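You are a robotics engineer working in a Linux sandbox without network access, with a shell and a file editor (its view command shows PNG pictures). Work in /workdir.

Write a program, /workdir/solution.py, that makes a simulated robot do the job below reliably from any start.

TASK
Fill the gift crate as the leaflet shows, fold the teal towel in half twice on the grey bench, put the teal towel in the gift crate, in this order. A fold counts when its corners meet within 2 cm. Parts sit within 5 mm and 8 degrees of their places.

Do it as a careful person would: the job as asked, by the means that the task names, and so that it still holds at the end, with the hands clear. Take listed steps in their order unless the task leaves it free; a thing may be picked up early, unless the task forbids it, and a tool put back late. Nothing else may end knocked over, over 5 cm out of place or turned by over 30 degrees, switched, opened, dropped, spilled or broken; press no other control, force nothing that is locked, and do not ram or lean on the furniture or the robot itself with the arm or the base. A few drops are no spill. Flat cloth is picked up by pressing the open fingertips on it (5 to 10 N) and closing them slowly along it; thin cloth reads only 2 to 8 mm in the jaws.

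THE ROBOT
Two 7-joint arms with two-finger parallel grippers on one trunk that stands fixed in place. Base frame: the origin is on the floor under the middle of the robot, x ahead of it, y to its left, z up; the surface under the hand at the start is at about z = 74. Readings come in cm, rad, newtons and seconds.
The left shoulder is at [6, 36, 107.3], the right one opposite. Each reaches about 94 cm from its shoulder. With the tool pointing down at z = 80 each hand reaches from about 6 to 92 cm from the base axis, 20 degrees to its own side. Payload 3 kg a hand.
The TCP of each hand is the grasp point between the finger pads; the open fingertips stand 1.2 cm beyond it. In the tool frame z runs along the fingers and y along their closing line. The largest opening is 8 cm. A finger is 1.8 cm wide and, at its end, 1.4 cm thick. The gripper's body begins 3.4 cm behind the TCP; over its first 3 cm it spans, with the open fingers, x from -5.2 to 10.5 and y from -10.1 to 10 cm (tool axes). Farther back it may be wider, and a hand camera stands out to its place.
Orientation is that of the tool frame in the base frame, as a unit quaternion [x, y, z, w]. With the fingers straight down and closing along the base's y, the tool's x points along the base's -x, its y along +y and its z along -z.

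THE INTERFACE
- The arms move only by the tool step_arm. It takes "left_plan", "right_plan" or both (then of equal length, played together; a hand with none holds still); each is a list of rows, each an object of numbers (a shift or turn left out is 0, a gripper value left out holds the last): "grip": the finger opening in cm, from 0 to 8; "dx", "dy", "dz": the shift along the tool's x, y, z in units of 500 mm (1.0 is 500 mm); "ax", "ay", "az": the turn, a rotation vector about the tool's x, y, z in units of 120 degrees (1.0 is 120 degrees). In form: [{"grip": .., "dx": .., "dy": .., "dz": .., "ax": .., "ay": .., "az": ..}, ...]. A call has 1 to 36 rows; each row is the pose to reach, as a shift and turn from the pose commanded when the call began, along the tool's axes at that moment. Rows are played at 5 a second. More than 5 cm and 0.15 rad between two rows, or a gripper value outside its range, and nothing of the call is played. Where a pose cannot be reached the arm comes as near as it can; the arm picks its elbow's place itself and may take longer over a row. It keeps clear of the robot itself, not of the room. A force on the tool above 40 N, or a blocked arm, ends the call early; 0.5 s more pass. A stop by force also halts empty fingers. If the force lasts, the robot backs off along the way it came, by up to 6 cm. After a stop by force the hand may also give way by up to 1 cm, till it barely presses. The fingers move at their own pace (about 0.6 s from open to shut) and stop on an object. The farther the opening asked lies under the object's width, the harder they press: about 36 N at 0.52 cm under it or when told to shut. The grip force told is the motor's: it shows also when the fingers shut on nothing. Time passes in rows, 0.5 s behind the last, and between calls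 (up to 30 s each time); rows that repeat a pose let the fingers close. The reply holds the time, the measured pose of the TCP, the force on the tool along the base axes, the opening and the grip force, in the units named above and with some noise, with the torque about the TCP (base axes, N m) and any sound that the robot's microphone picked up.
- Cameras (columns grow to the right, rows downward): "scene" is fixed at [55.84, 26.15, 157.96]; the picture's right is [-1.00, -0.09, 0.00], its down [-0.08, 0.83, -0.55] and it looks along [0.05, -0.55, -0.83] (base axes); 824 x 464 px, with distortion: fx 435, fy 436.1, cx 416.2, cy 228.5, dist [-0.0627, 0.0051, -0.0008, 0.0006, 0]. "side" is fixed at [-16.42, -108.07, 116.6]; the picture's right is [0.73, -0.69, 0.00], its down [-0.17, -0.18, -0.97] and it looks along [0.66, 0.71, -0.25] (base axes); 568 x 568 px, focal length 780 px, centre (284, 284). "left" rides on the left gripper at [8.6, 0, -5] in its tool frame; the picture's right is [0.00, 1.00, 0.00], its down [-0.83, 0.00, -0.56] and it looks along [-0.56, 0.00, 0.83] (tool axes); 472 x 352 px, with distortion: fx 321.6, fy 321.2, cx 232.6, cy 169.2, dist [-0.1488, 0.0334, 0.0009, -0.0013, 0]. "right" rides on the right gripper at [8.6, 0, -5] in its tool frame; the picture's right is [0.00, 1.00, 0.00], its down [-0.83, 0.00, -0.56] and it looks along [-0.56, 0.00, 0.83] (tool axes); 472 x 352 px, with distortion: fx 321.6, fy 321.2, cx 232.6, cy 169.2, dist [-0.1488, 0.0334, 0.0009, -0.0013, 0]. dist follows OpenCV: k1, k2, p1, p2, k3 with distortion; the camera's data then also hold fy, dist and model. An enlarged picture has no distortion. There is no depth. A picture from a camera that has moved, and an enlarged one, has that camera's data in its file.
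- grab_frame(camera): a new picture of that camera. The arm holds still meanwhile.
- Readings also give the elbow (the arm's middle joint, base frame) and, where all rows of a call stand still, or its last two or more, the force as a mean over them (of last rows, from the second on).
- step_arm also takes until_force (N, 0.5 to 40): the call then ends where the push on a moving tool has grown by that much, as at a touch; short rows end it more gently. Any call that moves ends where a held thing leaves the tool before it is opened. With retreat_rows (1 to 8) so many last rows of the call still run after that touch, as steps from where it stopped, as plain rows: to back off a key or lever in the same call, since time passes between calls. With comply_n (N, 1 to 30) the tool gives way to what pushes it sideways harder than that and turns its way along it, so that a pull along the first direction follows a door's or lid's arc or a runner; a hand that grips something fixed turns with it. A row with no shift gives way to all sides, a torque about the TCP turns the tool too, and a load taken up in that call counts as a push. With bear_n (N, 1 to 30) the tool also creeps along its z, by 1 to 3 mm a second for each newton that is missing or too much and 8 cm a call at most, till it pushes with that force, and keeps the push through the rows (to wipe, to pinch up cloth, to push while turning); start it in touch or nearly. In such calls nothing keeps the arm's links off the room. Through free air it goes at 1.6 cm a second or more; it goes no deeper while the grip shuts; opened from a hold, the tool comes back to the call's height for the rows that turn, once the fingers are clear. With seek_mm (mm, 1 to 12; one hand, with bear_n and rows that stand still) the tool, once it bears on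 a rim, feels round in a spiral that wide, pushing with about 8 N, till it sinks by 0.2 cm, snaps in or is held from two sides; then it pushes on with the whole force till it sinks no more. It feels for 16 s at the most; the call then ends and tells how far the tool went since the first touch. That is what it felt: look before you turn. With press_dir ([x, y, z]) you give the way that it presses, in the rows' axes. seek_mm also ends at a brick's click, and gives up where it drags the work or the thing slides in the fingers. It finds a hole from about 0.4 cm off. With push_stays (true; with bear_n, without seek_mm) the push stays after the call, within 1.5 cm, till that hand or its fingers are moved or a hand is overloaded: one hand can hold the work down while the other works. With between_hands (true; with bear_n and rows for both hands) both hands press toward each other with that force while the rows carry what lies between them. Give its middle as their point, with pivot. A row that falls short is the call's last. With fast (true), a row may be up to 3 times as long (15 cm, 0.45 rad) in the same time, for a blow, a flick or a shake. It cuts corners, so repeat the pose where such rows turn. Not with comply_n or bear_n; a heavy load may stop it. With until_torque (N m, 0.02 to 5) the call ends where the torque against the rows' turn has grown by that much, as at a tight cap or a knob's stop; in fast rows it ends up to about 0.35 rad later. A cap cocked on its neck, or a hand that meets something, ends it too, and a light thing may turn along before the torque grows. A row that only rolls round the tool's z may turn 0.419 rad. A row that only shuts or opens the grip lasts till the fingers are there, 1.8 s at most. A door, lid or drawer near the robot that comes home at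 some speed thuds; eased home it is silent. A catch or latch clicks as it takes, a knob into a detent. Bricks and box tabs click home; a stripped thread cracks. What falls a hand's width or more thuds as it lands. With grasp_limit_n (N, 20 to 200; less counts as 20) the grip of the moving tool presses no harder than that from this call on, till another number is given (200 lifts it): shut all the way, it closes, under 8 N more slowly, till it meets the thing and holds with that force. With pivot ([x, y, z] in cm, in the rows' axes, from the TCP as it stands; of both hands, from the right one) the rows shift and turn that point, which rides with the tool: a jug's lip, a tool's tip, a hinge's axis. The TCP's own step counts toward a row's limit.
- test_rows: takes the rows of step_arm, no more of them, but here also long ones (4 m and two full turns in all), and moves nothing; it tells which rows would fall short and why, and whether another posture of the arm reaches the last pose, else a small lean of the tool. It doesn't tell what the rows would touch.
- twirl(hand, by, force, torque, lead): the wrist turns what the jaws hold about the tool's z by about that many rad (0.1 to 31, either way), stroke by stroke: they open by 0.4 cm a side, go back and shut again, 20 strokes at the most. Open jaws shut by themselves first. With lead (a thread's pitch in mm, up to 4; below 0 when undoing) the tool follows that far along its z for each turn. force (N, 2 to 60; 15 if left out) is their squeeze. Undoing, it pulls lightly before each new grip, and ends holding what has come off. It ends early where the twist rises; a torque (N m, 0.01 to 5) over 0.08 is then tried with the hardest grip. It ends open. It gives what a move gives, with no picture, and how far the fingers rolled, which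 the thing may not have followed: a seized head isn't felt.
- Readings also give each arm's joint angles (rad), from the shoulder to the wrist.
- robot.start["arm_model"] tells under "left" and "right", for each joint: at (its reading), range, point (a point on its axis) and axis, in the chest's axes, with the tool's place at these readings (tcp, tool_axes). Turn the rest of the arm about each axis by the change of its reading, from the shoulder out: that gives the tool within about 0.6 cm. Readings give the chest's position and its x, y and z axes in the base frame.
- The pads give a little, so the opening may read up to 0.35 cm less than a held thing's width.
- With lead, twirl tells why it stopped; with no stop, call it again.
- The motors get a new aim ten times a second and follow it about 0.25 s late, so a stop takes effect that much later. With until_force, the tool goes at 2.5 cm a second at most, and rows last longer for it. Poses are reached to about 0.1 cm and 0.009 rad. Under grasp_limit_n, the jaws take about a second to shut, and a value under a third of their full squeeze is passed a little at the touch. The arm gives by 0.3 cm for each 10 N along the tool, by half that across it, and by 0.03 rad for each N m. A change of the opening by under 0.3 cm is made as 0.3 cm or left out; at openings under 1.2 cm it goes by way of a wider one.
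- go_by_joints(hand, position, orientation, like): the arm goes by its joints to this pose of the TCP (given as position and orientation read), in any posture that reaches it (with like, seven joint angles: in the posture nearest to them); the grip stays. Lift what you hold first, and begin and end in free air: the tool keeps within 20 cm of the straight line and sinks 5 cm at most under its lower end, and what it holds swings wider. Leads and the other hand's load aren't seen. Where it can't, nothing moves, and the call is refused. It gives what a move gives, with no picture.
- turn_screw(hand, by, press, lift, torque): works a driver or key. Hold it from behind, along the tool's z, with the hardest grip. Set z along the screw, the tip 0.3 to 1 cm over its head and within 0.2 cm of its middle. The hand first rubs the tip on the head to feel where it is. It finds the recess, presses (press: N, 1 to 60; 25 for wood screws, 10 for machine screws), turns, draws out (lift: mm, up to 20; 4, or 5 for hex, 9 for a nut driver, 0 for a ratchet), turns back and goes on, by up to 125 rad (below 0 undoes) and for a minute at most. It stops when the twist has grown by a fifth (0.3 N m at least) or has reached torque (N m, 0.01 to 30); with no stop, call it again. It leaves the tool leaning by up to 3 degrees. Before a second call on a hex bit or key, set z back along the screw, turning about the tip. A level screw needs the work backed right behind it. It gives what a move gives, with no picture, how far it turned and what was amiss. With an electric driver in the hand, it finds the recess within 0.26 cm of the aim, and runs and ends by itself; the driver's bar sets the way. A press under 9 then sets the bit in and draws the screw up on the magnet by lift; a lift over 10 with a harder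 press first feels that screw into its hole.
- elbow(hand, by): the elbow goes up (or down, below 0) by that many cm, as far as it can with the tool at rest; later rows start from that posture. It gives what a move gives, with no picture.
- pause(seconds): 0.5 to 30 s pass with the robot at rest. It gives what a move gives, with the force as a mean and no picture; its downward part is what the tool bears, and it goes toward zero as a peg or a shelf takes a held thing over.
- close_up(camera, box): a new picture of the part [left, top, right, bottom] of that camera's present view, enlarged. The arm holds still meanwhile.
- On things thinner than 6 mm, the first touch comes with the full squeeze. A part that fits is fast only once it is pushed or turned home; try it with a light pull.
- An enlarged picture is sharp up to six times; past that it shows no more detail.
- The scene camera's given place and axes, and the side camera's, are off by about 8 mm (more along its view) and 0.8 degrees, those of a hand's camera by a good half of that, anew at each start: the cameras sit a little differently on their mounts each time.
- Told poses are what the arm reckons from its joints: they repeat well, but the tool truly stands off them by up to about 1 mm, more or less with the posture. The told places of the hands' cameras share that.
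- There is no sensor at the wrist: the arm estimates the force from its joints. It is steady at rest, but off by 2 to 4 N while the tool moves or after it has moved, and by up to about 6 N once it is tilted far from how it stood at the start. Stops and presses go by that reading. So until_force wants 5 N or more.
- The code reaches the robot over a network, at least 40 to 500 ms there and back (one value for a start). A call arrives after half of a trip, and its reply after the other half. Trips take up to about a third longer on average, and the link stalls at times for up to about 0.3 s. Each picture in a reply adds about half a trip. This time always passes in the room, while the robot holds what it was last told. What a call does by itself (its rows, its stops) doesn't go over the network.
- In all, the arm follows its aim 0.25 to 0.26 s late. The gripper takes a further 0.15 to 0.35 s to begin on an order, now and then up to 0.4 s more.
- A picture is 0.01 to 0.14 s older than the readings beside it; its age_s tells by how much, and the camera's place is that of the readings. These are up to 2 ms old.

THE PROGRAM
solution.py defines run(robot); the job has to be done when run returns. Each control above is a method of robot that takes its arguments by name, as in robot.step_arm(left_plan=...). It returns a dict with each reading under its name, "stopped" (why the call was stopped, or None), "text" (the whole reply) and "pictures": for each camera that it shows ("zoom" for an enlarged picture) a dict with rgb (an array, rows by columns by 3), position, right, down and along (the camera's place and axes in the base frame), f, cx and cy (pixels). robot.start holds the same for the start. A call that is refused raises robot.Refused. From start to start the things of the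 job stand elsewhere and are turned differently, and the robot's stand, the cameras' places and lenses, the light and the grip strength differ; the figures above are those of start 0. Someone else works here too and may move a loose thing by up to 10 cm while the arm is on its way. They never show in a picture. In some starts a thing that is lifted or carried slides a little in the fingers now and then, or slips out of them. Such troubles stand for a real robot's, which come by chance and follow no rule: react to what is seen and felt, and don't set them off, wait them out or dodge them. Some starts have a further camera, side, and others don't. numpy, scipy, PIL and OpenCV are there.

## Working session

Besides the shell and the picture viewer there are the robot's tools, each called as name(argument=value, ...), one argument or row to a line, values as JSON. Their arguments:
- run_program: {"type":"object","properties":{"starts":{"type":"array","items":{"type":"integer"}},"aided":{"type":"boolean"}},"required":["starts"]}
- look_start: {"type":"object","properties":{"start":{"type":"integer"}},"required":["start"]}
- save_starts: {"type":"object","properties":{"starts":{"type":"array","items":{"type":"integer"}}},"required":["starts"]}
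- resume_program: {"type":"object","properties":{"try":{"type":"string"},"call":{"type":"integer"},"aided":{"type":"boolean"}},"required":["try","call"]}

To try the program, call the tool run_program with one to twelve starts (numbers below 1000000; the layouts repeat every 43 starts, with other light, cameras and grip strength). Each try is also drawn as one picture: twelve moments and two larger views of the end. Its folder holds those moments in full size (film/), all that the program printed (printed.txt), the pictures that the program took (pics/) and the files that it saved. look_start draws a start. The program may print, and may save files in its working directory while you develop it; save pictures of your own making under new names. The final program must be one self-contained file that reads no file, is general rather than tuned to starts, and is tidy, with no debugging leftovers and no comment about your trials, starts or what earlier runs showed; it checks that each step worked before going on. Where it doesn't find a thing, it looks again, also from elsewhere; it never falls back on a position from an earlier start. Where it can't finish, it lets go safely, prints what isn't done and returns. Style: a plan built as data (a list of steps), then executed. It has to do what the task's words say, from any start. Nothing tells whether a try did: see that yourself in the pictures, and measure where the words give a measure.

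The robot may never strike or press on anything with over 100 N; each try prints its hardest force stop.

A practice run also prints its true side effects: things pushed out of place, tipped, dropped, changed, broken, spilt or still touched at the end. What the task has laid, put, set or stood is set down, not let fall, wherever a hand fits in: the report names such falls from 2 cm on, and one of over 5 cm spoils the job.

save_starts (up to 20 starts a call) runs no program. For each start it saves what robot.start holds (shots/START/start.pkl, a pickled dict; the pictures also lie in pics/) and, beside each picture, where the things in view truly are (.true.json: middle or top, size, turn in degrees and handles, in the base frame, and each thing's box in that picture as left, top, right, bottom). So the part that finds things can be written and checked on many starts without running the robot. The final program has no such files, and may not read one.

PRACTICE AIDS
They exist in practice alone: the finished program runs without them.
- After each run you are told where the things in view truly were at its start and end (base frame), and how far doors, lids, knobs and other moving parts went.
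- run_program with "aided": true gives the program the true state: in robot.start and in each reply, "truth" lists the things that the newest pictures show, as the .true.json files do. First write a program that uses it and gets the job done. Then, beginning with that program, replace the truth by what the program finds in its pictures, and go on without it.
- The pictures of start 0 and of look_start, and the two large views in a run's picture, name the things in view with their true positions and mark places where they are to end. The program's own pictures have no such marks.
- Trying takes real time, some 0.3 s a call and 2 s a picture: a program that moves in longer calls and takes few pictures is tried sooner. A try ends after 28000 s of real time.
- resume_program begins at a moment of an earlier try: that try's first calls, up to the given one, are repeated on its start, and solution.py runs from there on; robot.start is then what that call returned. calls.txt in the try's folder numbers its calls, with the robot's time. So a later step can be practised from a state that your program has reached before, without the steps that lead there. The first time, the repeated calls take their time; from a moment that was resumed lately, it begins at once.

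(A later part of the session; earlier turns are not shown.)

```bash
cd /workdir && cat src/h_towel.py; cat dev/hook.py dev/towel.py dev/vary.py dev/only.py; cat tt.sh
```

```text
# ---------------------------------------------------------------- spreading the towel

DEEP_FLAP = 4.5                             # what is taken of an edge that does not lie flat
INSET = 2.2                                 # the hands take an edge this far from its ends
# Laying out: how far the fingertips have gone along, their height, and how much of the run-up is left.
LAY_PATH = ((0.0, 33.0, 1.0), (0.0, 26.5, 1.0), (4.5, 21.0, 0.4), (13.5, 12.0, 0.15), (21.5, 4.5, 0.0), (26.2, 1.2, 0.0))
RUN_UPS = (6.0, 1.0)
# A two-handed lift lays the towel along the site (way 1) or against it; sense -1 turns the held edge backward.
Lay = namedtuple("Lay", "way sense run_up")


class Spoiled(Exception):
    """The towel does not lie as the step needs it."""


def lay_stops(site, lay, span=None):
    """Stops that lay the hanging towel on the site, for two hands so far apart or for one."""
    out = yaw_of(site) + 180 * (lay.way < 0)

    def stops(y):
        return [Stop(apply(site, (lay.way * (run - share * lay.run_up - 14.6), y, z)), out, LAND if z < 5 else AIR,
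                     lay.sense * lay.way) for run, z, share in LAY_PATH]

    return {hand: stops(sign * span / 2) for hand, sign in SIGN.items()} if span else stops(0.0)


def prepare_bench(world):
    """Makes both cameras ready and chooses where the towel is to lie."""
    helper = other(world.packer)
    world.park(world.packer)
    world.calibrate(helper)
    views = [see_towel(world)[1], *world.look_around("left", apply(world.bench(), (-16, 30, 0)), 40, (-40, 40))]
    world.front = find_front(world, views)
    square = np.array([(x, y, 0) for x, y in product((-15, 15), repeat=2)])
    sites = []
    for turn, depth, aside in product((0, -30, 30, -60, 60, -90, 90), (3, 5, 8, 12, 17), (16, 19, 22, 25, 28)):
        corners = square @ about("z", turn).T
        site = world.front @ standing((depth - corners[:, 0].min(), aside - corners[:, 1].min()), 0, turn)
        cost = abs(turn) / 30 + max(8 - depth, 0) / 4 + depth / 40 + abs(aside - 25) / 4
        if cost < min((cost for cost, _ in sites), default=np.inf) and on_free_bench(world, apply(site, 1.05 * square), 1):
            ways = [lay_stops(site, Lay(way, 1, 1.0), SIDE - 2 * INSET) for way in (-1, 1)]
            taking = {hand: [stops[-1]._replace(leeway=TAKE)] for hand, stops in ways[0].items()}
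            costs = [min(plan_strokes(None, stops)[0], 12) for stops in (taking, *ways)]
            sites.append((cost + costs[0] + min(costs[1:]) + 0.3 * max(costs[1:]), site))
    world.site = min(sites, key=lambda option: option[0])[1]


def pairs_of(outline, last_hold):
    """Pairs of the outline's tips: how well worth lifting, whether they seem to span an edge, and the two.

    What has hung lowest, or sticks out farthest, is likely to be one of the towel's own corners.
    """
    pairs, tips = [], outline.tips()
    origin = outline.points.mean(0) if last_hold is None else last_hold.mean(0)
    corner = max((tip for tip, _ in tips), key=lambda tip: length(tip - origin), default=None)
    for (a, angle_a), (b, angle_b) in permutations(tips, 2):
        span, out = length(b - a), normal_of(unit(b - a))
        bulge, depth = ((outline.points - a) @ out).max(), ((a - outline.points) @ out).max()
        if span < 18.5 or bulge > depth + 4 or (span > SIDE + 6 and outline.area > 600):
            continue
        square = sum(np.clip(1.3 - abs(angle - 90) / 30, 0, 1) for angle in (angle_a, angle_b))
        edge = square * np.clip(1.5 - bulge / 2, 0, 1) * np.clip(1.3 - abs(span - SIDE) / 5, 0, 1)
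        again = last_hold is not None and max(np.linalg.norm(last_hold - tip, axis=1).min() for tip in (a, b)) < 8
        worth = 4 * edge * (0.4 if again else 1) + min(span, SIDE) / 2.5 + (360 - angle_a - angle_b) / 60 - 4 * again
        worth += 3 * (corner is a or corner is b) * (outline.area < 600)
        pairs.append((worth, edge > 0.9, a, b))
    return sorted(pairs, key=lambda pair: -pair[0])


def lift_options(world, outline, last_hold, deep):
    """The ways to lift the towel by two places and lay it on the site."""
    for worth, is_edge, a, b in pairs_of(outline, last_hold)[:8]:
        along, flap = unit(b - a), FLAP[1] if is_edge and not deep else DEEP_FLAP
        pins = [outline.pin(point, normal_of(along), flap) for point in (a + INSET * along, b - INSET * along)]
        out, middle = bearing(normal_of(along)), np.mean(pins, axis=0)
        for lay in map(Lay._make, product((1, -1), (1, -1), RUN_UPS)):
            turn = wrap(yaw_of(world.site) + 180 * (lay.sense < 0) - out)
            if abs(turn) > 125:
                continue
            stops = lay_stops(world.site, lay, length(pins[1] - pins[0]))
            for hand, pin in zip(HANDS, pins[::-lay.sense]):
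                raised = 0.6 * middle + 0.4 * outline.middle + about("z", turn / 3)[:2, :2] @ (pin - middle)
                stops[hand][:0] = [Stop(lifted(pin, 0.6), out, TAKE), Stop(lifted(pin, 5), out, AIR),
                                   Stop(lifted(raised, 27), out + turn / 3, AIR)]
            slack = (RUN_UPS[0] - lay.run_up) * (0.4 if is_edge else 0.05)
            yield Option(abs(turn) / 90 + (0.5 if is_edge else 2.5) * (lay.way > 0) + slack - worth, stops, lay)


def stretch(arms, nips):
    """Moves the hands apart until the towel is taut; returns their distance, or None if one lets go."""
    along, start = unit(nips["left"].tip - nips["right"].tip), length(nips["left"].tip - nips["right"].tip)

    def pull_at(span):
        arms.play({hand: [(nip.moved(along * SIGN[hand] * (span - start) / 2).pose(), None)] * 3
                   for hand, nip in nips.items()})
        return (arms.force("right") - arms.force("left")) @ along / 2

    span = start - 2.4 * (start > 23)
    pull_at(span)
    span += 1.2
    slack, pull = pull_at(span), 0.0
    while pull < 2.5 and span < 35 and holding(arms, HANDS):
        span += 1.2
        pull = pull_at(span) - slack
    return span - pull / 3.5 if holding(arms, HANDS) else None


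def lift_and_lay(world, relief, lift):
    """Returns where the fingertips let go, or None."""
    arms, first, span = world.arms, at_stop(lift.strokes, 0), None
    if not hover(world, first):
        return None
    if not pinch(arms, first, 1, 1.2):
        release(arms, first)
        return None
    if carry(arms, {hand: nips[1:4] for hand, nips in lift.strokes.items()}, 3.0):
        span = stretch(arms, at_stop(lift.strokes, 3))
    if span:
        _, laying = plan_strokes(relief, lay_stops(world.site, lift.details, span), 1, [nip.side for nip in first.values()])
        laying = laying or {hand: nips[3:] for hand, nips in lift.strokes.items()}
        if carry(arms, laying, 2.0):
            release(arms, at_stop(laying, -1))
            world.towel_spot = world.site[:2, 3]
            return np.array([nips[-1].tip[:2] for nips in laying.values()])
    put_down(world, HANDS)
    return None


def take_alone(world, relief, choices, onward):
    """One hand pinches the towel by the first choice of (pin, out) that it can, and goes on by the easiest way."""
    for pinches in choices:
        options = []
        for hand, (pin, out) in product(HANDS, pinches):
            top = 1.0 if relief.gaps(lifted(pin + heading(out) * SWEEP / 2, 0), 2) > -0.1 else CRATE_TOP
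            options += [Option(0.0, {hand: [Stop(lifted(pin, top), out, TAKE), *stops]}) for stops in onward(pin, out)]
        chosen = choose(world, relief, options)
        if chosen and hover(world, at_stop(chosen.strokes, 0)):
            onward = {hand: nips[1:] for hand, nips in chosen.strokes.items()}
            if pinch(world.arms, at_stop(chosen.strokes, 0), 1, 2.0) and carry(world.arms, onward):
                release(world.arms, at_stop(chosen.strokes, -1))
                world.towel_spot = world.site[:2, 3]
            else:
                put_down(world, chosen.strokes)
            return
    raise Failed("the towel cannot be taken where it lies")


def pinches_at(point):
    return [(point - heading(out) * SWEEP / 2, out) for out in range(0, 360, 45)]


def inner_points(outline):
    """The place deepest inside the outline, then places just inside its tips."""
    ring = outline.points.astype(np.float32)
    grid = [outline.middle + step for step in product(range(-9, 10), repeat=2)]
    deepest = max(grid, key=lambda point: cv2.pointPolygonTest(ring, tuple(point), True))
    return [deepest] + [tip + 3 * unit(deepest - tip) for tip, _ in sorted(outline.tips(), key=lambda tip: tip[1])]


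def slide(world, relief, outline, shift):
    """Pulls the towel along the bench as it lies."""
    by_edge = [[(outline.pin(outline.points.mean(0), out, DEEP_FLAP), bearing(out))]
               for out in (heading(bearing(shift) + turn) for turn in (0, -20, 20))]
    take_alone(world, relief, by_edge + [pinches_at(point) for point in inner_points(outline)],
               lambda pin, out: [[Stop(lifted(place, 2.5), out, SET) for place in (pin, pin + shift)]])


def hang_and_lay(world, relief, outline, attempt):
    """Lifts the towel with one hand until it falls open, and lays it down along the site."""
    def onward(pin, out):
        sense = 1 if abs(wrap(out - yaw_of(world.site))) <= 90 else -1
        return [[Stop(lifted(pin, 38), out, AIR), *lay_stops(world.site, Lay(way, sense, RUN_UPS[1]))] for way in (1, -1)]

    points = inner_points(outline)
    take_alone(world, relief, map(pinches_at, np.roll(points, -attempt, axis=0)), onward)


def better_places(world, outline):
    """Shifts that take the towel to the middle of the site, to the bench's front, and near the crate as well."""
    x, y, _ = apply(invert(world.front), [lifted(point, 0) for point in outline.points]).min(0)
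    shifts = [world.site[:2, 3] - outline.middle, *(world.front[:2, :2] @ (-1 - x, aside) for aside in (0, 16 - y))]
    return [shift for shift in shifts if length(shift) > 3]


def spread_towel(world):
    """Lifts the towel by two places and lays it out, again and again, until it lies flat and can be folded."""
    last_hold, widest, in_vain = None, 0.0, 0
    for attempt in range(24):
        (outline, _), relief = see_towel(world), Relief(world, None, 12)
        flat, back = outline.is_neat(1), world.site[:2, 3] + world.front[:2, 0] - outline.middle
        if flat and on_free_bench(world, outline.corners, 0.5) and choose(
                world, relief, fold_options(world, relief, outline.corners, 1, None)):
            return
        if flat and length(back) > 2:
            last_hold = slide(world, relief, outline, back)
            continue
        widest, in_vain = max(widest, outline.area), 0 if outline.area > widest + 40 else in_vain + 1
        deep = last_hold is None and not flat
        options = list(lift_options(world, outline, last_hold, deep))
        for shift in better_places(world, outline) if on_free_bench(world, [outline.middle]) else ():
            moved = lift_options(world, outline.moved(shift), None if last_hold is None else last_hold + shift, deep)
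            options += [option._replace(cost=option.cost + 2.5 + in_vain, details=shift) for option in moved]
        lift = choose(world, relief, options)
        if lift is None or in_vain > 5:
            last_hold, widest = hang_and_lay(world, relief, outline, attempt), 0.0
        elif isinstance(lift.details, Lay):
            last_hold = lift_and_lay(world, relief, lift)
        else:
            slide(world, relief, outline, lift.details)
            last_hold = None if last_hold is None else last_hold + lift.details
    raise Failed("the towel does not come flat")


# ---- dev hook
import pickle,time,traceback
np.set_printoptions(suppress=True,precision=2,linewidth=170)
NAMES={'gift card':'gift card','hand cream jar':'hand cream jar','lotion bottle':'small lotion bottle','body wash bottle':'small body wash bottle','shampoo bottle':'small shampoo bottle','nail brush carton':'nail brush carton','scent roller':'scent roller','lip balm':'lip balm','soap carton':'guest soap carton','gift crate':'gift crate','holder':'toiletries holder'}
TR=[];QL=[];LOG=[];TRUTH={};CTX={'t':0,'n':0,'tag':[]}
def say(*a): TR.append('%d|%.0f '%(CTX['n'],CTX['t'])+' '.join(str(x) for x in a))
def _wrap(owner,name,after=None,tag=True):
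    g=globals(); old=getattr(owner,name) if owner else g[name]
    def new(*a,**k):
        if tag: CTX['tag'].append(name)
        try: r=old(*a,**k)
        finally:
            if tag: CTX['tag'].pop()
        if after: after(r,*a,**k)
        return r
    if owner: setattr(owner,name,new)
    else: g[name]=new
def _call(r,s,control,**k):
    CTX['n']+=1; CTX['t']=r.get('time',CTX['t'])
    for t in r.get('truth') or []:
        if 'top' not in t: TRUTH[t['name']]=t
    if r.get('stopped') and 'as much' not in r['stopped']: say('  STOP',CTX['tag'][-1:],r['stopped'][:110],*[(r[h+'_position'],r[h+'_elbow'],r[h+'_wrist_force']) for h in HANDS if h+'_plan' in k and 'seek_mm' not in k and 'left the' not in r['stopped']])
    if control=='elbow': say('  elbow',k['hand'])
    for h in HANDS:
        q=r.get(h+'_joint angles')
        if q: QL.append((CTX['n'],CTX['tag'][-1:],control,h,q,r[h+'_elbow'],s.pose(h)))
        if q and abs(q[2]-CTX.get(h,0))>.2 and max(abs(q[2]),abs(CTX.get(h,0)))>.65: CTX[h]=q[2]; say('  q3',h,'%.1f'%q[2],CTX['tag'][-1:],control[:2],'ey%.0f'%r[h+'_elbow'][1],'tw%.0f'%twist(h,s.pose(h)))
    if 'out of reach' in r.get('text','') and control!='elbow': say('  SHORT',CTX['tag'][-1:])
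    if 'seek_mm' in k: say('  SEEK',(r['stopped'] or '')[:80])
_wrap(Arms,'call',_call,False)
def _look(v,w,h): CTX['w']=w; LOG.append(dict(cam=h,tag='/'.join(CTX['tag']),pic=v.picture,T=dict(TRUTH),tool=v.tool,w=w.arms.width(h),t=CTX['t'],n=CTX['n'],mount=v.camera.mount.copy(),poses={b.name:b.pose.copy() for b in w.bodies()}))
_wrap(World,'look',_look,False)
def err(b):
    t=TRUTH.get(NAMES[b.name])
    return 'err %s tilt %.0f/%.0f'%(b.middle-t['centre'],tilt_of(b.pose),t['tilt']) if t and b.pose is not None else 'tilt %.0f'%tilt_of(b.pose) if b.pose is not None else None
def _plan(mv,w,rl,p,held=None,may=True):
    if mv.hold is not None:
        f=lambda F:'tw%d l%d'%(twist(w.packer,F@mv.hold),np.degrees(np.arccos(min(1,-(F@mv.hold)[2,2]))))
        say(p.name[:9],'c%.1f w%.1f'%(mv.cost,mv.width),mv.hold[:3,3]-UP*p.height,f(mv.start),f(mv.goal),('direct' if mv.direct else 'REST')+' REPLAN'*bool(held),'dz%.1f'%(mv.goal[2,3]-w.seat(p)[2,3]))
_wrap(None,'plan_move',_plan)
_wrap(World,'locate',lambda r,w,p:say('  LOCATED',p.name[:9],'crate xy',apply(invert(w.crate.pose),p.middle),'axis',p.pose[:3,2]@w.crate.pose[:3,:3],err(p),'packed'*(p.name in w.packed),'LOG',len(LOG)))
_wrap(World,'relocate_crate',lambda r,w,h:say('  RELOCATED crate'))
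_wrap(World,'confirm',lambda r,w,p,v:r or say('  unconfirmed',CTX['tag'][-1:],p.name[:9],err(p),'LOG',len(LOG)),False)
_wrap(World,'take_stock',lambda r,w:say('stock',w.packer,'worst',max((length(b.middle[:2]-TRUTH[NAMES[b.name]]['centre'][:2]),b.name) for b in w.bodies()) if TRUTH else ''))
_wrap(None,'measure_hold',lambda r,w,p,h,v:(length((r-h)[:3,3])>.4 or abs(r-h)[:3,:3].max()>.04) and say('  hold changed',(r-h)[:3,3],'%.0f deg'%(abs(r-h)[:3,:3].max()*57),err(p)))
_wrap(None,'bring',lambda r,w,rl,p,mv,h:r or say('  LOST',p.name[:9],w.arms.width(w.packer)))
_wrap(None,'pick_up',lambda r,w,p,mv:r is None and say('  not picked'))
_cr=Arms.can_reach
def can_reach(s,goals):
    r=_cr(s,goals)
    if not r: say('  cannot',s.robot.test_rows(**{h+'_plan':s.rows(s.pose(h),p) for h,p in s.paths(goals,shift=40.,turn=1.2).items()})['text'][:130].replace('\n',' '))
    return r
Arms.can_reach=can_reach
#EXTRA
_run=run
def run(robot):
    for t in robot.start.get('truth') or []:
        if 'top' not in t: TRUTH[t['name']]=t
    try: _run(robot)
    except Exception: say(traceback.format_exc()); print(traceback.format_exc()[-300:])
    finally:
        say('end'); open('trace.txt','w').write('\n'.join(TR)+'\n'); pickle.dump(LOG,open('log.pkl','wb')); pickle.dump(QL,open('q.pkl','wb'))

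# ---- towel hooks
def tw():
    t=TRUTH.get('teal towel')
    return (np.array(t['own_corners']),t['lies_open'],t['top_z']) if t else (np.zeros((4,3)),0,0)
def _see(r,w,layers=1,floor=0.):
    o=r[0]; C,op,top=tw(); LOG[-1].update(outline=o.points,layers=layers)
    say('see L%d'%layers,'area %.0f'%o.area,o.sides,'gap %.1f'%max(np.linalg.norm(o.points-c,axis=1).min() for c in o.corners),'open',op,'top',top,'LOG',len(LOG)-1)
_wrap(None,'see_towel',_see)
ID={}
def REC(tag,*x): say('R',tag,*np.round(np.concatenate([np.ravel(v) for v in x]),2))
def axes(w,n): u=w.open_sides[n]; v=-normal_of(u); return np.c_[u,v*(np.sign(v@w.open_sides[1]) if n==2 else 1)]
def _sheet(r,w,layers,floor=0.):
    C,op,top=tw()
    if not TRUTH or layers==1 or 'top' not in ID: return
    if layers==2:
        A=axes(w,1); A[:,1]*=np.sign(A[:,1]@w.skew); S=np.argsort(-C[:,:2]@A[:,1]); P=[sorted(p,key=lambda k:k in ID['top']) for p in (S[:2],S[2:])]
        REC('F1',*[(C[p[1],:2]-C[p[0],:2])@A for p in P],[C[p[1],2]-74 for p in P]); return
    S=C[ID['L']]; REC('CR' if floor else 'F2',np.linalg.norm((C[:,None]-C)[...,:2],axis=2).max(),(S[1:,:2]-S[0,:2])@axes(w,2),S[:,2]-74-floor)
_wrap(None,'see_sheet',_sheet)
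_wrap(None,'pinch',lambda r,a,n,l,c=0:say('pinch',[(h,a.width(h),round(float(a.pose(h)[2,3]),2),int(p.roll),int(p.pitch),int(twist(h,p.pose()))) for h,p in n.items()]))
_wrap(None,'stretch',lambda r,a,n:say('stretch %.1f'%length(n['left'].tip-n['right'].tip),r and round(r,1)))
def _ch(r,w,rl,o,layers=1,tested=True):
    if not tested: return
    if not r: say('no option'); return
    d=r.details; n=r.strokes
    say('chose %.1f'%r.cost,tuple(d) if isinstance(d,Lay) else ('far %.0f'%bearing(d[1]) if np.ndim(d[1]) else 'floor %.1f'%d[1]) if isinstance(d,tuple) else d,[(h[0],s[0].side,int(s[-1].roll),int(s[-1].pitch),int(r.stops[h][-1].out)) for h,s in n.items()],
        'drag %.0f'%length(d[0].mean(0)-LOG[-1]['outline'].mean(0)-d[1]*7.4) if isinstance(d,tuple) and not isinstance(d,Lay) and np.ndim(d[1]) else '')
    LOG[-1].update(pins=[s[0].tip for s in n.values()])
_wrap(None,'choose',_ch)
_wrap(None,'slide',lambda r,w,rl,o,s:say('  slid',s))
_wrap(Arms,'unwind',lambda r,a,h:a.is_wound(h) and say('  still wound',h),False)
_wrap(None,'sight_edge',lambda r,v,s,e,l:say('  unseen edge LOG',len(LOG)) if r is None else say('sight',[round(float(r[h]@heading(s[h].out)),2) for h in s]))
_wrap(None,'sight_drift',lambda r,v,c,f,l:say('drift %.2f'%(r@-normal_of(f))),False)
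def snap(tag,a,nips):
    h=list(nips)[0]; CTX['w'].look(h); C=tw()[0][ID['L']]; n=ID['n'][h]
    REC(tag,(C[:,:2]-n.tip[:2])@ID['A'],C[2:,2]-74,a.width(h))
_pin=pinch
def pinch(a,nips,layers,*k):
    if TRUTH and 'fold_towel' in CTX['tag']:
        C=tw()[0]; d=np.min([np.linalg.norm(C-n.tip,axis=1) for n in nips.values()],0); near=np.argsort(d)
        if layers==1: ID['top']=list(near[:2])
        else:
            f=lambda p:sorted(p,key=lambda k:k in ID['top']); ID['L']=f(near[2:])+f(near[:2])[::-1]; n,=nips.values(); u=-heading(n.yaw+90*n.side)
            ID['A']=np.c_[u,normal_of(u)*np.sign(normal_of(u)@CTX['w'].open_sides[1])]; ID['n']=nips; snap('s0',a,nips)
    r=_pin(a,nips,layers,*k)
    if TRUTH and 'fold_towel' in CTX['tag'] and layers==2: snap('s1',a,nips)
    return r
_sd=sight_drift
def sight_drift(v,c,f,layers):
    if TRUTH and layers==2: snap('s2',CTX['w'].arms,ID['n'])
    return _sd(v,c,f,layers)
_rel=release
def release(a,nips,opening=SWEEP):
    two=TRUTH and 'fold_towel' in CTX['tag'] and len(nips)==1
    if two: snap('s3',a,nips)
    _rel(a,nips,opening)
    if two: snap('s4',a,nips)
_wrap(None,'fold_towel')
PLAN=[s._replace(action=fold_towel) if 'fold' in s.goal.split() else s for s in PLAN]
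_wrap(None,'put_down',lambda r,w,h:say('  PUT DOWN'))
_wrap(None,'hover',lambda r,w,n:r or say('  no hover'))
_wrap(None,'hang_and_lay',lambda r,*a:say('  hung'))
_wrap(None,'carry',lambda r,a,s,*k:r or say('  carry failed',[a.width(h) for h in s]))
def vary(w): pass
def _prep(w):
    vary(w)
    prepare_bench(w); s=invert(w.front)@w.site; say('site',s[:2,3],'%.0f'%yaw_of(s),'front',w.front[:2,3],'%.1f'%yaw_of(w.front),[c.calibrated for c in w.cameras.values()])
PLAN=[s._replace(action=_prep) if s.action is prepare_bench else s for s in PLAN]
def vary(w):
    global STOW_PATH
    k=int(w.arms.robot.start['left_position'][0]*100+w.arms.robot.start['right_position'][1]*100+int(w.arms.robot.start['pictures']['scene']['position'][0]*100))
    OFF_CENTRE[2]=(1.,4.)[k%2]; hi=k//2%2
    if hi: STOW_PATH=((22.0,14.),(18.0, 14.0), (11.5, 11.5), (6.5, 8.0), (2.5, 4.8), (0.0, 2.2))
    REC('V',OFF_CENTRE[2],hi)
PLAN=[s for s in PLAN if s.action not in (pack,check_packing)]; FRESH_STARTS=0
#!/bin/bash
# tt.sh RUN : compact towel traces
for d in /workdir/runs/$1*; do echo "== $(basename $d)"; grep -v -e 'stock' -e RELOC -e 'sheet err' -e '^.*end$' -e "SHORT \[\]" $d/trace.txt | cut -d' ' -f2- | sed -e 's/see L/L/; s/area //; s/ gap.*LOG /#/; s/RESULT //' -e "s/[][(),']//g; s/left/l/g; s/right/r/g; s/  */ /g" | grep -e "${2:-.}" | cut -c1-${3:-95} | tr '\n' ';' | cut -c1-${4:-1500}; echo; done
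```

```bash
cd /workdir && cat src/d_world.py src/c_arms.py
```

```text
# ---------------------------------------------------------------- what stands where

SEARCH_LEVELS = (0.0, HOLDER_FLOOR, 1.0, HOLDER_TOP, INSERT_TOP)


class World:
    """The things on the bench as they were last seen, and the ways of looking for them."""

    def __init__(self, arms):
        self.arms, self.cameras = arms, {hand: Camera() for hand in HANDS}
        self.crate, self.holder = make_crate(), make_holder()
        self.parts = {name: Body(name, part.solids) for name, part in PARTS.items()}
        self.packed, self.misses, self.packer, self.just_found = set(), [], None, None
        self.front = self.site = self.towel_spot = self.skew = None
        self.open_sides = {}                # for each fold, the way from its crease to the edges that it has brought together

    def bodies(self, but=None):
        things = (self.crate, self.holder, *self.parts.values())
        return [body for body in things if body.pose is not None and not (but and body.name == but.name)]

    def bench(self):
        """A frame under the crate's middle whose x points to the back of the bench."""
        yaw, place = yaw_of(self.crate.pose), self.crate.pose[:3, 3]
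        yaw += 180 * (abs(wrap(yaw - bearing(place))) > 90)
        if self.holder.pose is not None:
            yaw += wrap(yaw_of(self.holder.pose) - yaw, 180) / 2
        return standing(place, BENCH_Z, yaw)

    def leaflet(self):
        """A leaning board in front of where the leaflet stands, behind the crate and the holder."""
        bench = self.bench()
        back = max(apply(invert(bench) @ body.pose, [(-end, 0, 0), (end, 0, 0)])[:, 0].max()
                   for body, end in ((self.crate, 17.3), (self.holder, 16.0)) if body.pose is not None)
        board = box((0, 20), (-62, 28), (0, 33), "bench")
        return Body("leaflet", [board], bench @ pose((back + 3.0, 0, 0), about("y", 36)))

    def on_bench(self, origin, rays):
        """Which rays meet the part of the bench where the job's things can be."""
        hits = origin + rays * (BENCH_Z - origin[2]) / np.minimum(rays[:, 2:], -1e-3)
        x, y, _ = apply(invert(self.bench()), hits).T
        return (np.abs(x) < 34) & (np.abs(y) < 65)

    def seat(self, part):
        return self.crate.pose @ pose(PARTS[part.name].seat)

    def is_seated(self, part):
        off = invert(self.seat(part)) @ part.pose
        turned = 0 if part.round else abs(wrap(yaw_of(off), 180))
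        return length(off[:2, 3]) < 0.6 and abs(off[2, 3]) < 0.45 and max(tilt_of(off), turned) < 7

    def note(self, part):
        """Parts in their places ride with the crate from now on."""
        self.packed.discard(part.name)
        if self.is_seated(part):
            self.packed.add(part.name)
            part.pose = self.seat(part)

    def put_crate(self, frame):
        self.crate.pose = frame
        for name in self.packed:
            self.parts[name].pose = self.seat(self.parts[name])

    def parking(self, hand):
        place = (46, min(self.crate.pose[1, 3] + 52, 46), 111) if hand == "left" else (42, -56, 111)
        return pose(place, tool_axes(0))

    def park(self, hand):
        """Takes the open hand up and out of the other's way."""
        if length((self.arms.pose(hand) - self.parking(hand))[:3, 3]) > 3:
            self.arms.travel(hand, self.parking(hand), 8)
            if self.arms.is_wound(hand):
                self.arms.unwind(hand)

    # ------------------------------------------------------------ looking

    def look(self, hand):
        picture = self.arms.call("grab_frame", camera=hand)["pictures"][hand]
        return View(picture, self.cameras[hand], self.arms.pose(hand), self.arms.width(hand))

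    def look_around(self, hand, target, distance, turns, steepest=-20):
        views = []
        for turn in turns:
            self.arms.travel(hand, viewpoint(hand, target, distance, turn, steepest))
            views.append(self.look(hand))
        return views

    def survey(self):
        """Finds the crate, the holder and the parts."""
        for reach, side, pitch in ((44, 22, -8), (46, 16, 15), (34, 30, -20)):
            views = []
            for hand, y in zip(HANDS, (side, -side)):
                self.arms.travel(hand, pose((reach, y, 114), tool_axes(0, pitch)), 8)
                views.append(self.look(hand))
            if self.find_crate(views):
                middle = apply(self.bench(), (0, -11, 0))
                self.packer = min(HANDS, key=lambda hand: length(middle - SHOULDER[hand]))
                self.park(other(self.packer))
                if self.calibrate(self.packer, views):
                    break
        else:
            raise Failed("the crate was not found")
        self.take_stock()

    def find_crate(self, views):
        found = search(self.crate, views, [], lambda origin, rays: 1, [0.0], False)
        if found and found[0][1] > 50 * len(views):
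            self.put_crate(found[0][0])
            return True
        return False

    def calibrate(self, hand, earlier=()):
        """Learns how the hand's camera sits on its mount from views of the crate."""
        camera, middle = self.cameras[hand], self.crate.pose[:3, 3] + UP * 3
        turns = (-65, 0, 65) if hand == self.packer else SIGN[hand] * np.array((-70, -25, 20))
        views = self.look_around(hand, middle, 38, turns)
        views += self.look_around(hand, apply(self.bench(), (0, -16, 4)), 42, (35, -35)) * (hand == self.packer)
        earlier = [view for view in earlier if view.camera is camera]
        for chosen in (views + earlier, views):
            camera.mount = np.zeros(6)
            share = align(self.crate, chosen, self.bodies(self.crate), freedom(self.crate.pose),
                          (2, 1, 0.5, 0.25, 0.25), camera)
            self.put_crate(self.crate.pose)
            camera.calibrated = share > 0.65
            if camera.calibrated or not self.find_crate(views):
                break
        return camera.calibrated

    def follow_crate(self, views):
        """Brings the crate's pose up to date if it is near where it was."""
        crate = self.crate.at(self.crate.pose)
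        share = align(crate, views, self.bodies(crate), freedom(crate.pose, slide=0.5, turn=0.03))
        if share > 0.4:
            self.put_crate(crate.pose)
        return share > 0.4

    def relocate_crate(self, hand):
        for distance, turns in ((40, (-30, 30)), (52, (-50, 0, 50))):
            views = self.look_around(hand, self.crate.pose[:3, 3], distance, turns)
            if self.follow_crate(views) or (self.find_crate(views) and self.follow_crate(views)):
                return views
        raise Failed("the crate was not found again")

    def find_holder(self, views):
        """Tries the poses that pairs of parts in their pockets would give the holder."""
        loose = [part for part in self.parts.values() if part.pose is not None and part.name not in self.packed]
        stock = np.array([(*PARTS[part.name].stock, 0) for part in loose])
        seen = np.array([(*part.pose[:2, 3], BENCH_Z) for part in loose])
        guesses = []
        for a, b in combinations(range(len(loose)), 2):
            axes = about("z", bearing(seen[b] - seen[a]) - bearing(stock[b] - stock[a]))
            frame = pose((seen[a] + seen[b] - axes @ (stock[a] + stock[b])) / 2, axes)
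            guesses.append((np.minimum(np.linalg.norm(apply(frame, stock) - seen, axis=1), 1.5).sum(), frame))
        frames = [frame for _, frame in sorted(guesses, key=lambda guess: guess[0])[:2]]
        best = 0.3
        for frame in frames + [self.holder.pose] * (self.holder.pose is not None):
            holder = self.holder.at(frame)
            share = align(holder, views, self.bodies(holder), freedom(frame, slide=0.7, turn=0.05))
            if share > best:
                best, self.holder.pose = share, holder.pose

    def take_stock(self):
        """Finds the parts that stand to the right of the crate; the least colourful ones come last."""
        views = self.look_around(self.packer, apply(self.bench(), (0, -22, 4)), 42, (-35, 35))
        order = sorted(self.parts.values(), key=lambda part: {"black": 1, "white": 2}.get(part.solids[0].colour, 0))
        for part in order:
            self.find(part, views, False)
        self.find_holder(views)
        for part in order:
            if part.pose is None or self.stand(part, views) < 0.35:
                self.locate(part)

    def levels(self, part):
        """The heights on which the part can rest where it is, the likeliest first."""
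        foot = np.append(part.middle[:2], BENCH_Z + 0.3)
        if self.crate.distance(foot) < 0 or length((self.seat(part) - part.pose)[:2, 3]) < 1:
            return PARTS[part.name].seat[2], CRATE_FLOOR, INSERT_TOP
        if self.holder.pose is None or self.holder.distance(foot) < 0:
            return HOLDER_FLOOR, HOLDER_TOP
        return 0.0,

    def stand(self, part, views):
        """Aligns a part that is known to stand upright."""
        part.pose = standing(part.middle, BENCH_Z + self.levels(part)[0], yaw_of(part.pose))
        return align(part, views, self.bodies(part), freedom(part.pose))

    def settle(self, part, views):
        """Aligns the part freely, and rests it on a level if it all but stands or lies there."""
        others = self.bodies(part)
        share = align(part, views, others, freedom(part.pose, 1.0, 1.0, 0.2, 0.2), (0.8, 0.4, 0.2, 0.2))
        up, middle, best = part.pose[2, :3], part.middle, share - 0.1
        sides = [UP, -UP, unit(up * (1, 1, 0))] if part.round else [*np.eye(3), *-np.eye(3)]
        side = max(sides, key=lambda side: side @ up)
        axes = Rotation.align_vectors([UP], [part.pose[:3, :3] @ side])[0].as_matrix() @ part.pose[:3, :3]
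        rise = length(side * (*part.half[:2], part.height / 2))
        for level in self.levels(part) if side @ up > 0.985 else ():
            lift = BENCH_Z + level + rise - middle[2]
            resting = part.at(pose(middle + UP * lift, axes) @ pose(-UP * part.height / 2))
            fit = align(resting, views, others, freedom(resting.pose), (0.4, 0.2)) if abs(lift) < 1.1 else 0.0
            if fit - 0.05 * abs(lift) > best:
                best, share, part.pose = fit - 0.05 * abs(lift), fit, resting.pose
        return share

    def find(self, part, views, tumbled):
        """Searches the views for the part; a tumbled one may lie in any way."""
        others, best, tried = self.bodies(part), 0.0, []
        found = search(part, views, others, self.on_bench, SEARCH_LEVELS[:5 if tumbled else 2], tumbled)
        for frame, score in found:
            if score < 0.4 * found[0][1] or any(np.abs(frame - old)[:3, 2:].max() < 0.25 for old in tried):
                continue
            tried.append(frame)
            trial = part.at(frame)
            share = self.settle(trial, views) if tumbled else self.stand(trial, views)
            turn = upturn(trial, views, others) if tumbled and len(part.solids) == 1 else 0
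            if turn:
                trial.pose = trial.turned(about("x", turn))
                share = self.settle(trial, views)
            colours, cover = agreement(trial, views, others)
            quality = share ** 2 * (colours + 0.4) * cover ** 0.5
            if share > 0.35 and quality > best:
                best, part.pose = quality, trial.pose
        if best:
            self.note(part)
        return best > 0

    def confirm(self, part, views):
        """Refines the part's pose and says whether it still is where it was."""
        trial = part.at(part.pose)
        share = align(trial, views, self.bodies(part), freedom(part.pose, slide=0.3, turn=0.06))
        if share < 0.5 or length(trial.middle - part.middle) > 0.8:
            return False
        part.pose = trial.pose
        return True

    def locate(self, part):
        """Looks for the part round its last place, then farther off, and checks its neighbours too."""
        bench = self.bench()
        near = apply(bench, (0, -22, 3)) if part.pose is None else np.append(part.middle[:2], BENCH_Z + 3)
        elsewhere = [apply(bench, (x, y, 2)) for x, y in ((0, -26), (-4, 0), (0, 24), (0, -46), (16, -12))]
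        self.packed.discard(part.name)
        for spot, distance in [(near, 32)] + [(spot, 46) for spot in elsewhere]:
            for _ in range(2):
                views = self.look_around(self.packer, spot, distance, (-60, 60), 0)
                views += self.look_around(self.packer, spot, distance, (0,))
                self.review(views, part)
                if not self.find(part, views, True):
                    break
                if distance < 40 and length(part.middle - spot) < 9:
                    self.just_found = part
                    return
                spot, distance = part.middle, 32
        raise Failed(f"the {part.name} was not found")

    def review(self, views, sought):
        """Checks the other things that the views show."""
        def shown(body):
            return sum(len(visible_edges(view, body, self.bodies(body))[0]) for view in views)

        if shown(self.crate) > 300 and not self.follow_crate(views):
            self.relocate_crate(self.packer)
        for part in self.parts.values():
            if part is not sought and part.pose is not None and part.name not in self.packed:
                if shown(part) > 30 and not self.confirm(part, views):
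                    self.find(part, views, True)
        self.find_holder(views)


# ---------------------------------------------------------------- the arms

ROW_SHIFT, ROW_TURN, MOST_ROWS = 4.0, 0.13, 36
WRIST_MIDDLE, WRIST_RANGE = {"left": -45.0, "right": 45.0}, 160.0
UPPER_ARM, FOREARM, TRUNK = 32.66, 39.28, 14.5
HAND_POINTS = np.array([(0, 0, -24), (0, 0, -19), (0, 0, -13), (0, -6, -7), (0, 6, -7), (6.5, 0, -7.5)])
SAFE_Z = BENCH_Z + 17.0                     # an empty hand clears everything from here up


def azimuth(hand, position):
    return bearing(np.asarray(position)[:2] - SHOULDER[hand][:2])


def twist(hand, tools):
    """The yaw of the tool poses, counted from the direction in which the arm reaches."""
    way, axes = tools[..., :2, 3] - SHOULDER[hand][:2], tools[..., :3, :3] @ FINGERS_DOWN
    yaw = np.arctan2(axes[..., 1, 0] - axes[..., 0, 1], axes[..., 0, 0] + axes[..., 1, 1])
    return wrap(np.degrees(yaw - np.arctan2(way[..., 1], way[..., 0])) - WRIST_MIDDLE[hand]) + WRIST_MIDDLE[hand]


def wrist(hand, tools):
    """Where the wrist is for the tool poses: it stands off the tool's axis toward the shoulder."""
    fingers = tools[..., :3, 2]
    flange = tools[..., :3, 3] - 20.7 * fingers
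    way = flange - SHOULDER[hand]
    return flange - 8.8 * unit(way - (way * fingers).sum(-1, keepdims=True) * fingers)


def spare_reach(hand, tools):
    """How much farther the arm could stretch or bend at the tool poses; below 0 it cannot get there.

    A wrist that is nearly straight cannot lean the hand sideways without rolling over.
    """
    way, fingers = wrist(hand, tools) - SHOULDER[hand], tools[..., :3, 2]
    span, level = np.linalg.norm(way, axis=-1), way[..., :2]
    forearm = np.arctan2(-way[..., 2], np.linalg.norm(level, axis=-1)) + np.arccos(
        np.minimum((span ** 2 + FOREARM ** 2 - UPPER_ARM ** 2) / (2 * span * FOREARM), 1))
    bend = np.degrees(np.arctan2(-fingers[..., 2], (fingers[..., :2] * unit(level)).sum(-1)) - forearm)
    sideways = np.degrees(np.abs((fingers[..., 1::-1] * (1, -1) * unit(level)).sum(-1)))
    past = np.clip(-unit(level) @ SHOULDER[hand][:2], 0, np.linalg.norm(level, axis=-1))[..., None] * unit(level)
    spare = np.min([UPPER_ARM + FOREARM - span, span - 19.0, (bend - 0.6 * sideways + 6) / 3,
                    np.linalg.norm(SHOULDER[hand][:2] + past, axis=-1) - TRUNK], axis=0)
    return np.where(np.abs(twist(hand, tools) - WRIST_MIDDLE[hand]) < WRIST_RANGE, spare, -10.0)


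def skeleton(hand, tools):
    """Points along the forearm, the wrist and the hand at the tool poses, with the elbow at its highest."""
    joint = wrist(hand, tools)
    span = np.linalg.norm(joint - SHOULDER[hand], axis=-1, keepdims=True)
    way = (joint - SHOULDER[hand]) / span
    along = np.minimum((span ** 2 + UPPER_ARM ** 2 - FOREARM ** 2) / (2 * span), UPPER_ARM)
    elbow = SHOULDER[hand] + along * way + np.sqrt(UPPER_ARM ** 2 - along ** 2) * unit(UP - way[:, 2:] * way)
    forearm = np.linspace(elbow, joint, 7, axis=1)
    return np.concatenate([forearm, apply_each(tools, HAND_POINTS)], axis=1)


def arm_gaps(tools):
    """How far the arms keep apart, for each pair of the left and the right hand's tool poses."""
    a, b = (skeleton(hand, tools[hand]) for hand in HANDS)
    squares = (a ** 2).sum(-1)[:, :, None, None] + (b ** 2).sum(-1) - 2 * np.tensordot(a, b, (2, 2))
    return np.sqrt(np.maximum(squares.min((1, 3)), 0)) - 10.0


def coordinates(hand, tool):
    """Position, lean as a rotation vector, and yaw on the side that the wrist can turn to."""
    axis = np.cross(-UP, tool[:3, 2])
    lean = unit(axis) * np.arctan2(length(axis), -tool[2, 2])
    return np.r_[tool[:3, 3], lean, azimuth(hand, tool[:3, 3]) + twist(hand, tool)]


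def between(hand, start, goal, count):
    """So many poses on the way to the goal, which is the last."""
    steps = np.linspace(coordinates(hand, start), coordinates(hand, goal), count + 1)[1:]
    return [pose(x[:3], spin(x[3:6]) @ tool_axes(x[6])) for x in steps]


def row_count(hand, start, goal, shift, turn):
    step = coordinates(hand, goal) - coordinates(hand, start)
    swing = np.hypot(length(step[3:6]), np.radians(step[6]))
    return max(1, int(np.ceil(max(length(step[:3]) / shift, swing / turn))))


def viewpoint(hand, target, distance, turn=0.0, steepest=-20):
    """A tool pose from which the hand's camera sees the target, as steeply as the reach allows."""
    frames = []
    for pitch in (*range(steepest, 31, 10), *range(steepest - 10, -41, -10)):
        axes = tool_axes(azimuth(hand, target) + turn, pitch)
        frame = pose(target - axes @ (unit([-0.48, 0, 0.88]) * distance + LENS), axes)
        frames.append(at_height(frame, max(frame[2, 3], SAFE_Z + 3)))
    return max(frames, key=lambda frame: min(spare_reach(hand, frame), 2.5))


class Arms:
    """Moves the hands along lists of (pose, opening) and keeps the newest readings."""

    def __init__(self, robot):
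        self.robot, self.readings = robot, dict(robot.start)

    def call(self, control, **arguments):
        reply = getattr(self.robot, control)(**arguments)
        self.readings.update(reply)
        return reply

    def pose(self, hand):
        axes = Rotation.from_quat(self.readings[hand + "_orientation"]).as_matrix()
        return pose(self.readings[hand + "_position"], axes)

    def width(self, hand):
        return self.readings[hand + "_width"]

    def force(self, hand):
        return np.array(self.readings[hand + "_wrist_force"])

    @staticmethod
    def rows(start, path):
        rows, turn = [], np.zeros(3)
        for frame, opening in path:
            step = invert(start) @ frame
            short = spin_vector(step[:3, :3])
            turn = min(short, short - 2 * np.pi * unit(short), key=lambda vector: length(vector - turn))
            numbers = np.r_[step[:3, 3] / 50, turn / np.radians(120)]
            row = dict(zip(("dx", "dy", "dz", "ax", "ay", "az"), numbers.tolist()))
            if opening is not None:
                row["grip"] = float(np.clip(opening, 0, 8))
            rows.append(row)
        return rows

    def paths(self, goals, opening=None, shift=ROW_SHIFT, turn=ROW_TURN):
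        """Cuts the hands' equally long lists of goals into short rows that run in step."""
        paths = {hand: [] for hand in goals}
        for leg in range(len(next(iter(goals.values())))):
            ends = {hand: (frames[leg - 1] if leg else self.pose(hand), frames[leg]) for hand, frames in goals.items()}
            count = max(row_count(hand, *pair, shift, turn) for hand, pair in ends.items())
            for hand, pair in ends.items():
                paths[hand] += [(frame, opening) for frame in between(hand, *pair, count)]
        return paths

    def play(self, paths, starts=None, **options):
        """Returns None if all rows were played, else why not."""
        starts = starts or {hand: self.pose(hand) for hand in paths}
        for first in range(0, len(next(iter(paths.values()))), MOST_ROWS):
            part = {hand: path[first:first + MOST_ROWS] for hand, path in paths.items()}
            plans = {hand + "_plan": self.rows(starts[hand], path) for hand, path in part.items()}
            reply = self.call("step_arm", **plans, **options)
            if reply["stopped"] or "out of reach" in reply["text"]:
                return reply["stopped"] or "out of reach"
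            starts = {hand: path[-1][0] for hand, path in part.items()}
        return None

    def move(self, hand, *frames, opening=None, shift=ROW_SHIFT, **options):
        return self.play(self.paths({hand: frames}, opening, shift), **options)

    def can_reach(self, goals):
        paths = self.paths(goals, shift=40.0, turn=1.2)
        reply = self.robot.test_rows(**{hand + "_plan": self.rows(self.pose(hand), path)
                                        for hand, path in paths.items()})
        return not any("fall short" in key for key in reply)

    def route(self, hand, goal, z=SAFE_Z, start=None):
        """Up, across and down."""
        start = self.pose(hand) if start is None else start
        rise = [at_height(start, z)] if start[2, 3] < z - 0.5 else []
        over = [at_height(goal, z)] if goal[2, 3] < z - 0.5 else []
        return rise + over + [goal]

    def travel(self, hand, goal, opening=None, z=SAFE_Z):
        """Takes the empty hand to a pose in free air; returns whether it got there."""
        for stuck in (False, True):
            if self.pose(hand)[2, 3] < z - 3:
                self.move(hand, at_height(self.pose(hand), z))
            if stuck or self.is_wound(hand):
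                self.unwind(hand)
            if self.move(hand, *self.route(hand, goal, z), opening=opening) != "out of reach":
                break
        return length(self.pose(hand)[:3, 3] - goal[:3, 3]) < 1.0

    def is_wound(self, hand):
        joints = self.readings[hand + "_joint angles"]
        return abs(joints[2]) > 0.35 or abs(joints[4]) > 1.3

    def unwind(self, hand):
        """Brings an elbow that has swung aside, or a wrist that has rolled over, back to the usual posture."""
        self.raise_elbow(hand)
        tool = self.pose(hand)
        way, turn = azimuth(hand, tool[:3, 3]), np.clip(twist(hand, tool) - WRIST_MIDDLE[hand], -130, 130)
        place = SHOULDER[hand][:2] + np.clip(length((tool[:3, 3] - SHOULDER[hand])[:2]), 40, 70) * heading(way)
        easy = pose((*place, max(tool[2, 3], SAFE_Z + 9)), tool_axes(way + WRIST_MIDDLE[hand] + turn))
        if tool[2, 3] < SAFE_Z + 8:
            self.move(hand, easy)
        with suppress(self.robot.Refused):
            self.call("go_by_joints", hand=hand, position=easy[:3, 3].tolist(),
                      orientation=Rotation.from_matrix(easy[:3, :3]).as_quat().tolist(),
                      like=[-SIGN[hand] * np.radians(way), 0.0, 0.0, 2.0, 0.0, 1.0,
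                            SIGN[hand] * np.radians(WRIST_MIDDLE[hand] + turn)])

    def raise_elbow(self, hand):
        """Lifts an elbow that has swung aside while the hand stays where it is."""
        for _ in range(2):
            aside = heading(azimuth(hand, wrist(hand, self.pose(hand))) + 90)
            if abs((self.readings[hand + "_elbow"] - SHOULDER[hand])[:2] @ aside) > 8:
                with suppress(self.robot.Refused):
                    self.call("elbow", hand=hand, by=10)

    def grip(self, hand, opening):
        self.play({hand: [(self.pose(hand), opening)]})


def other(hand):
    return HANDS[1 - HANDS.index(hand)]
```

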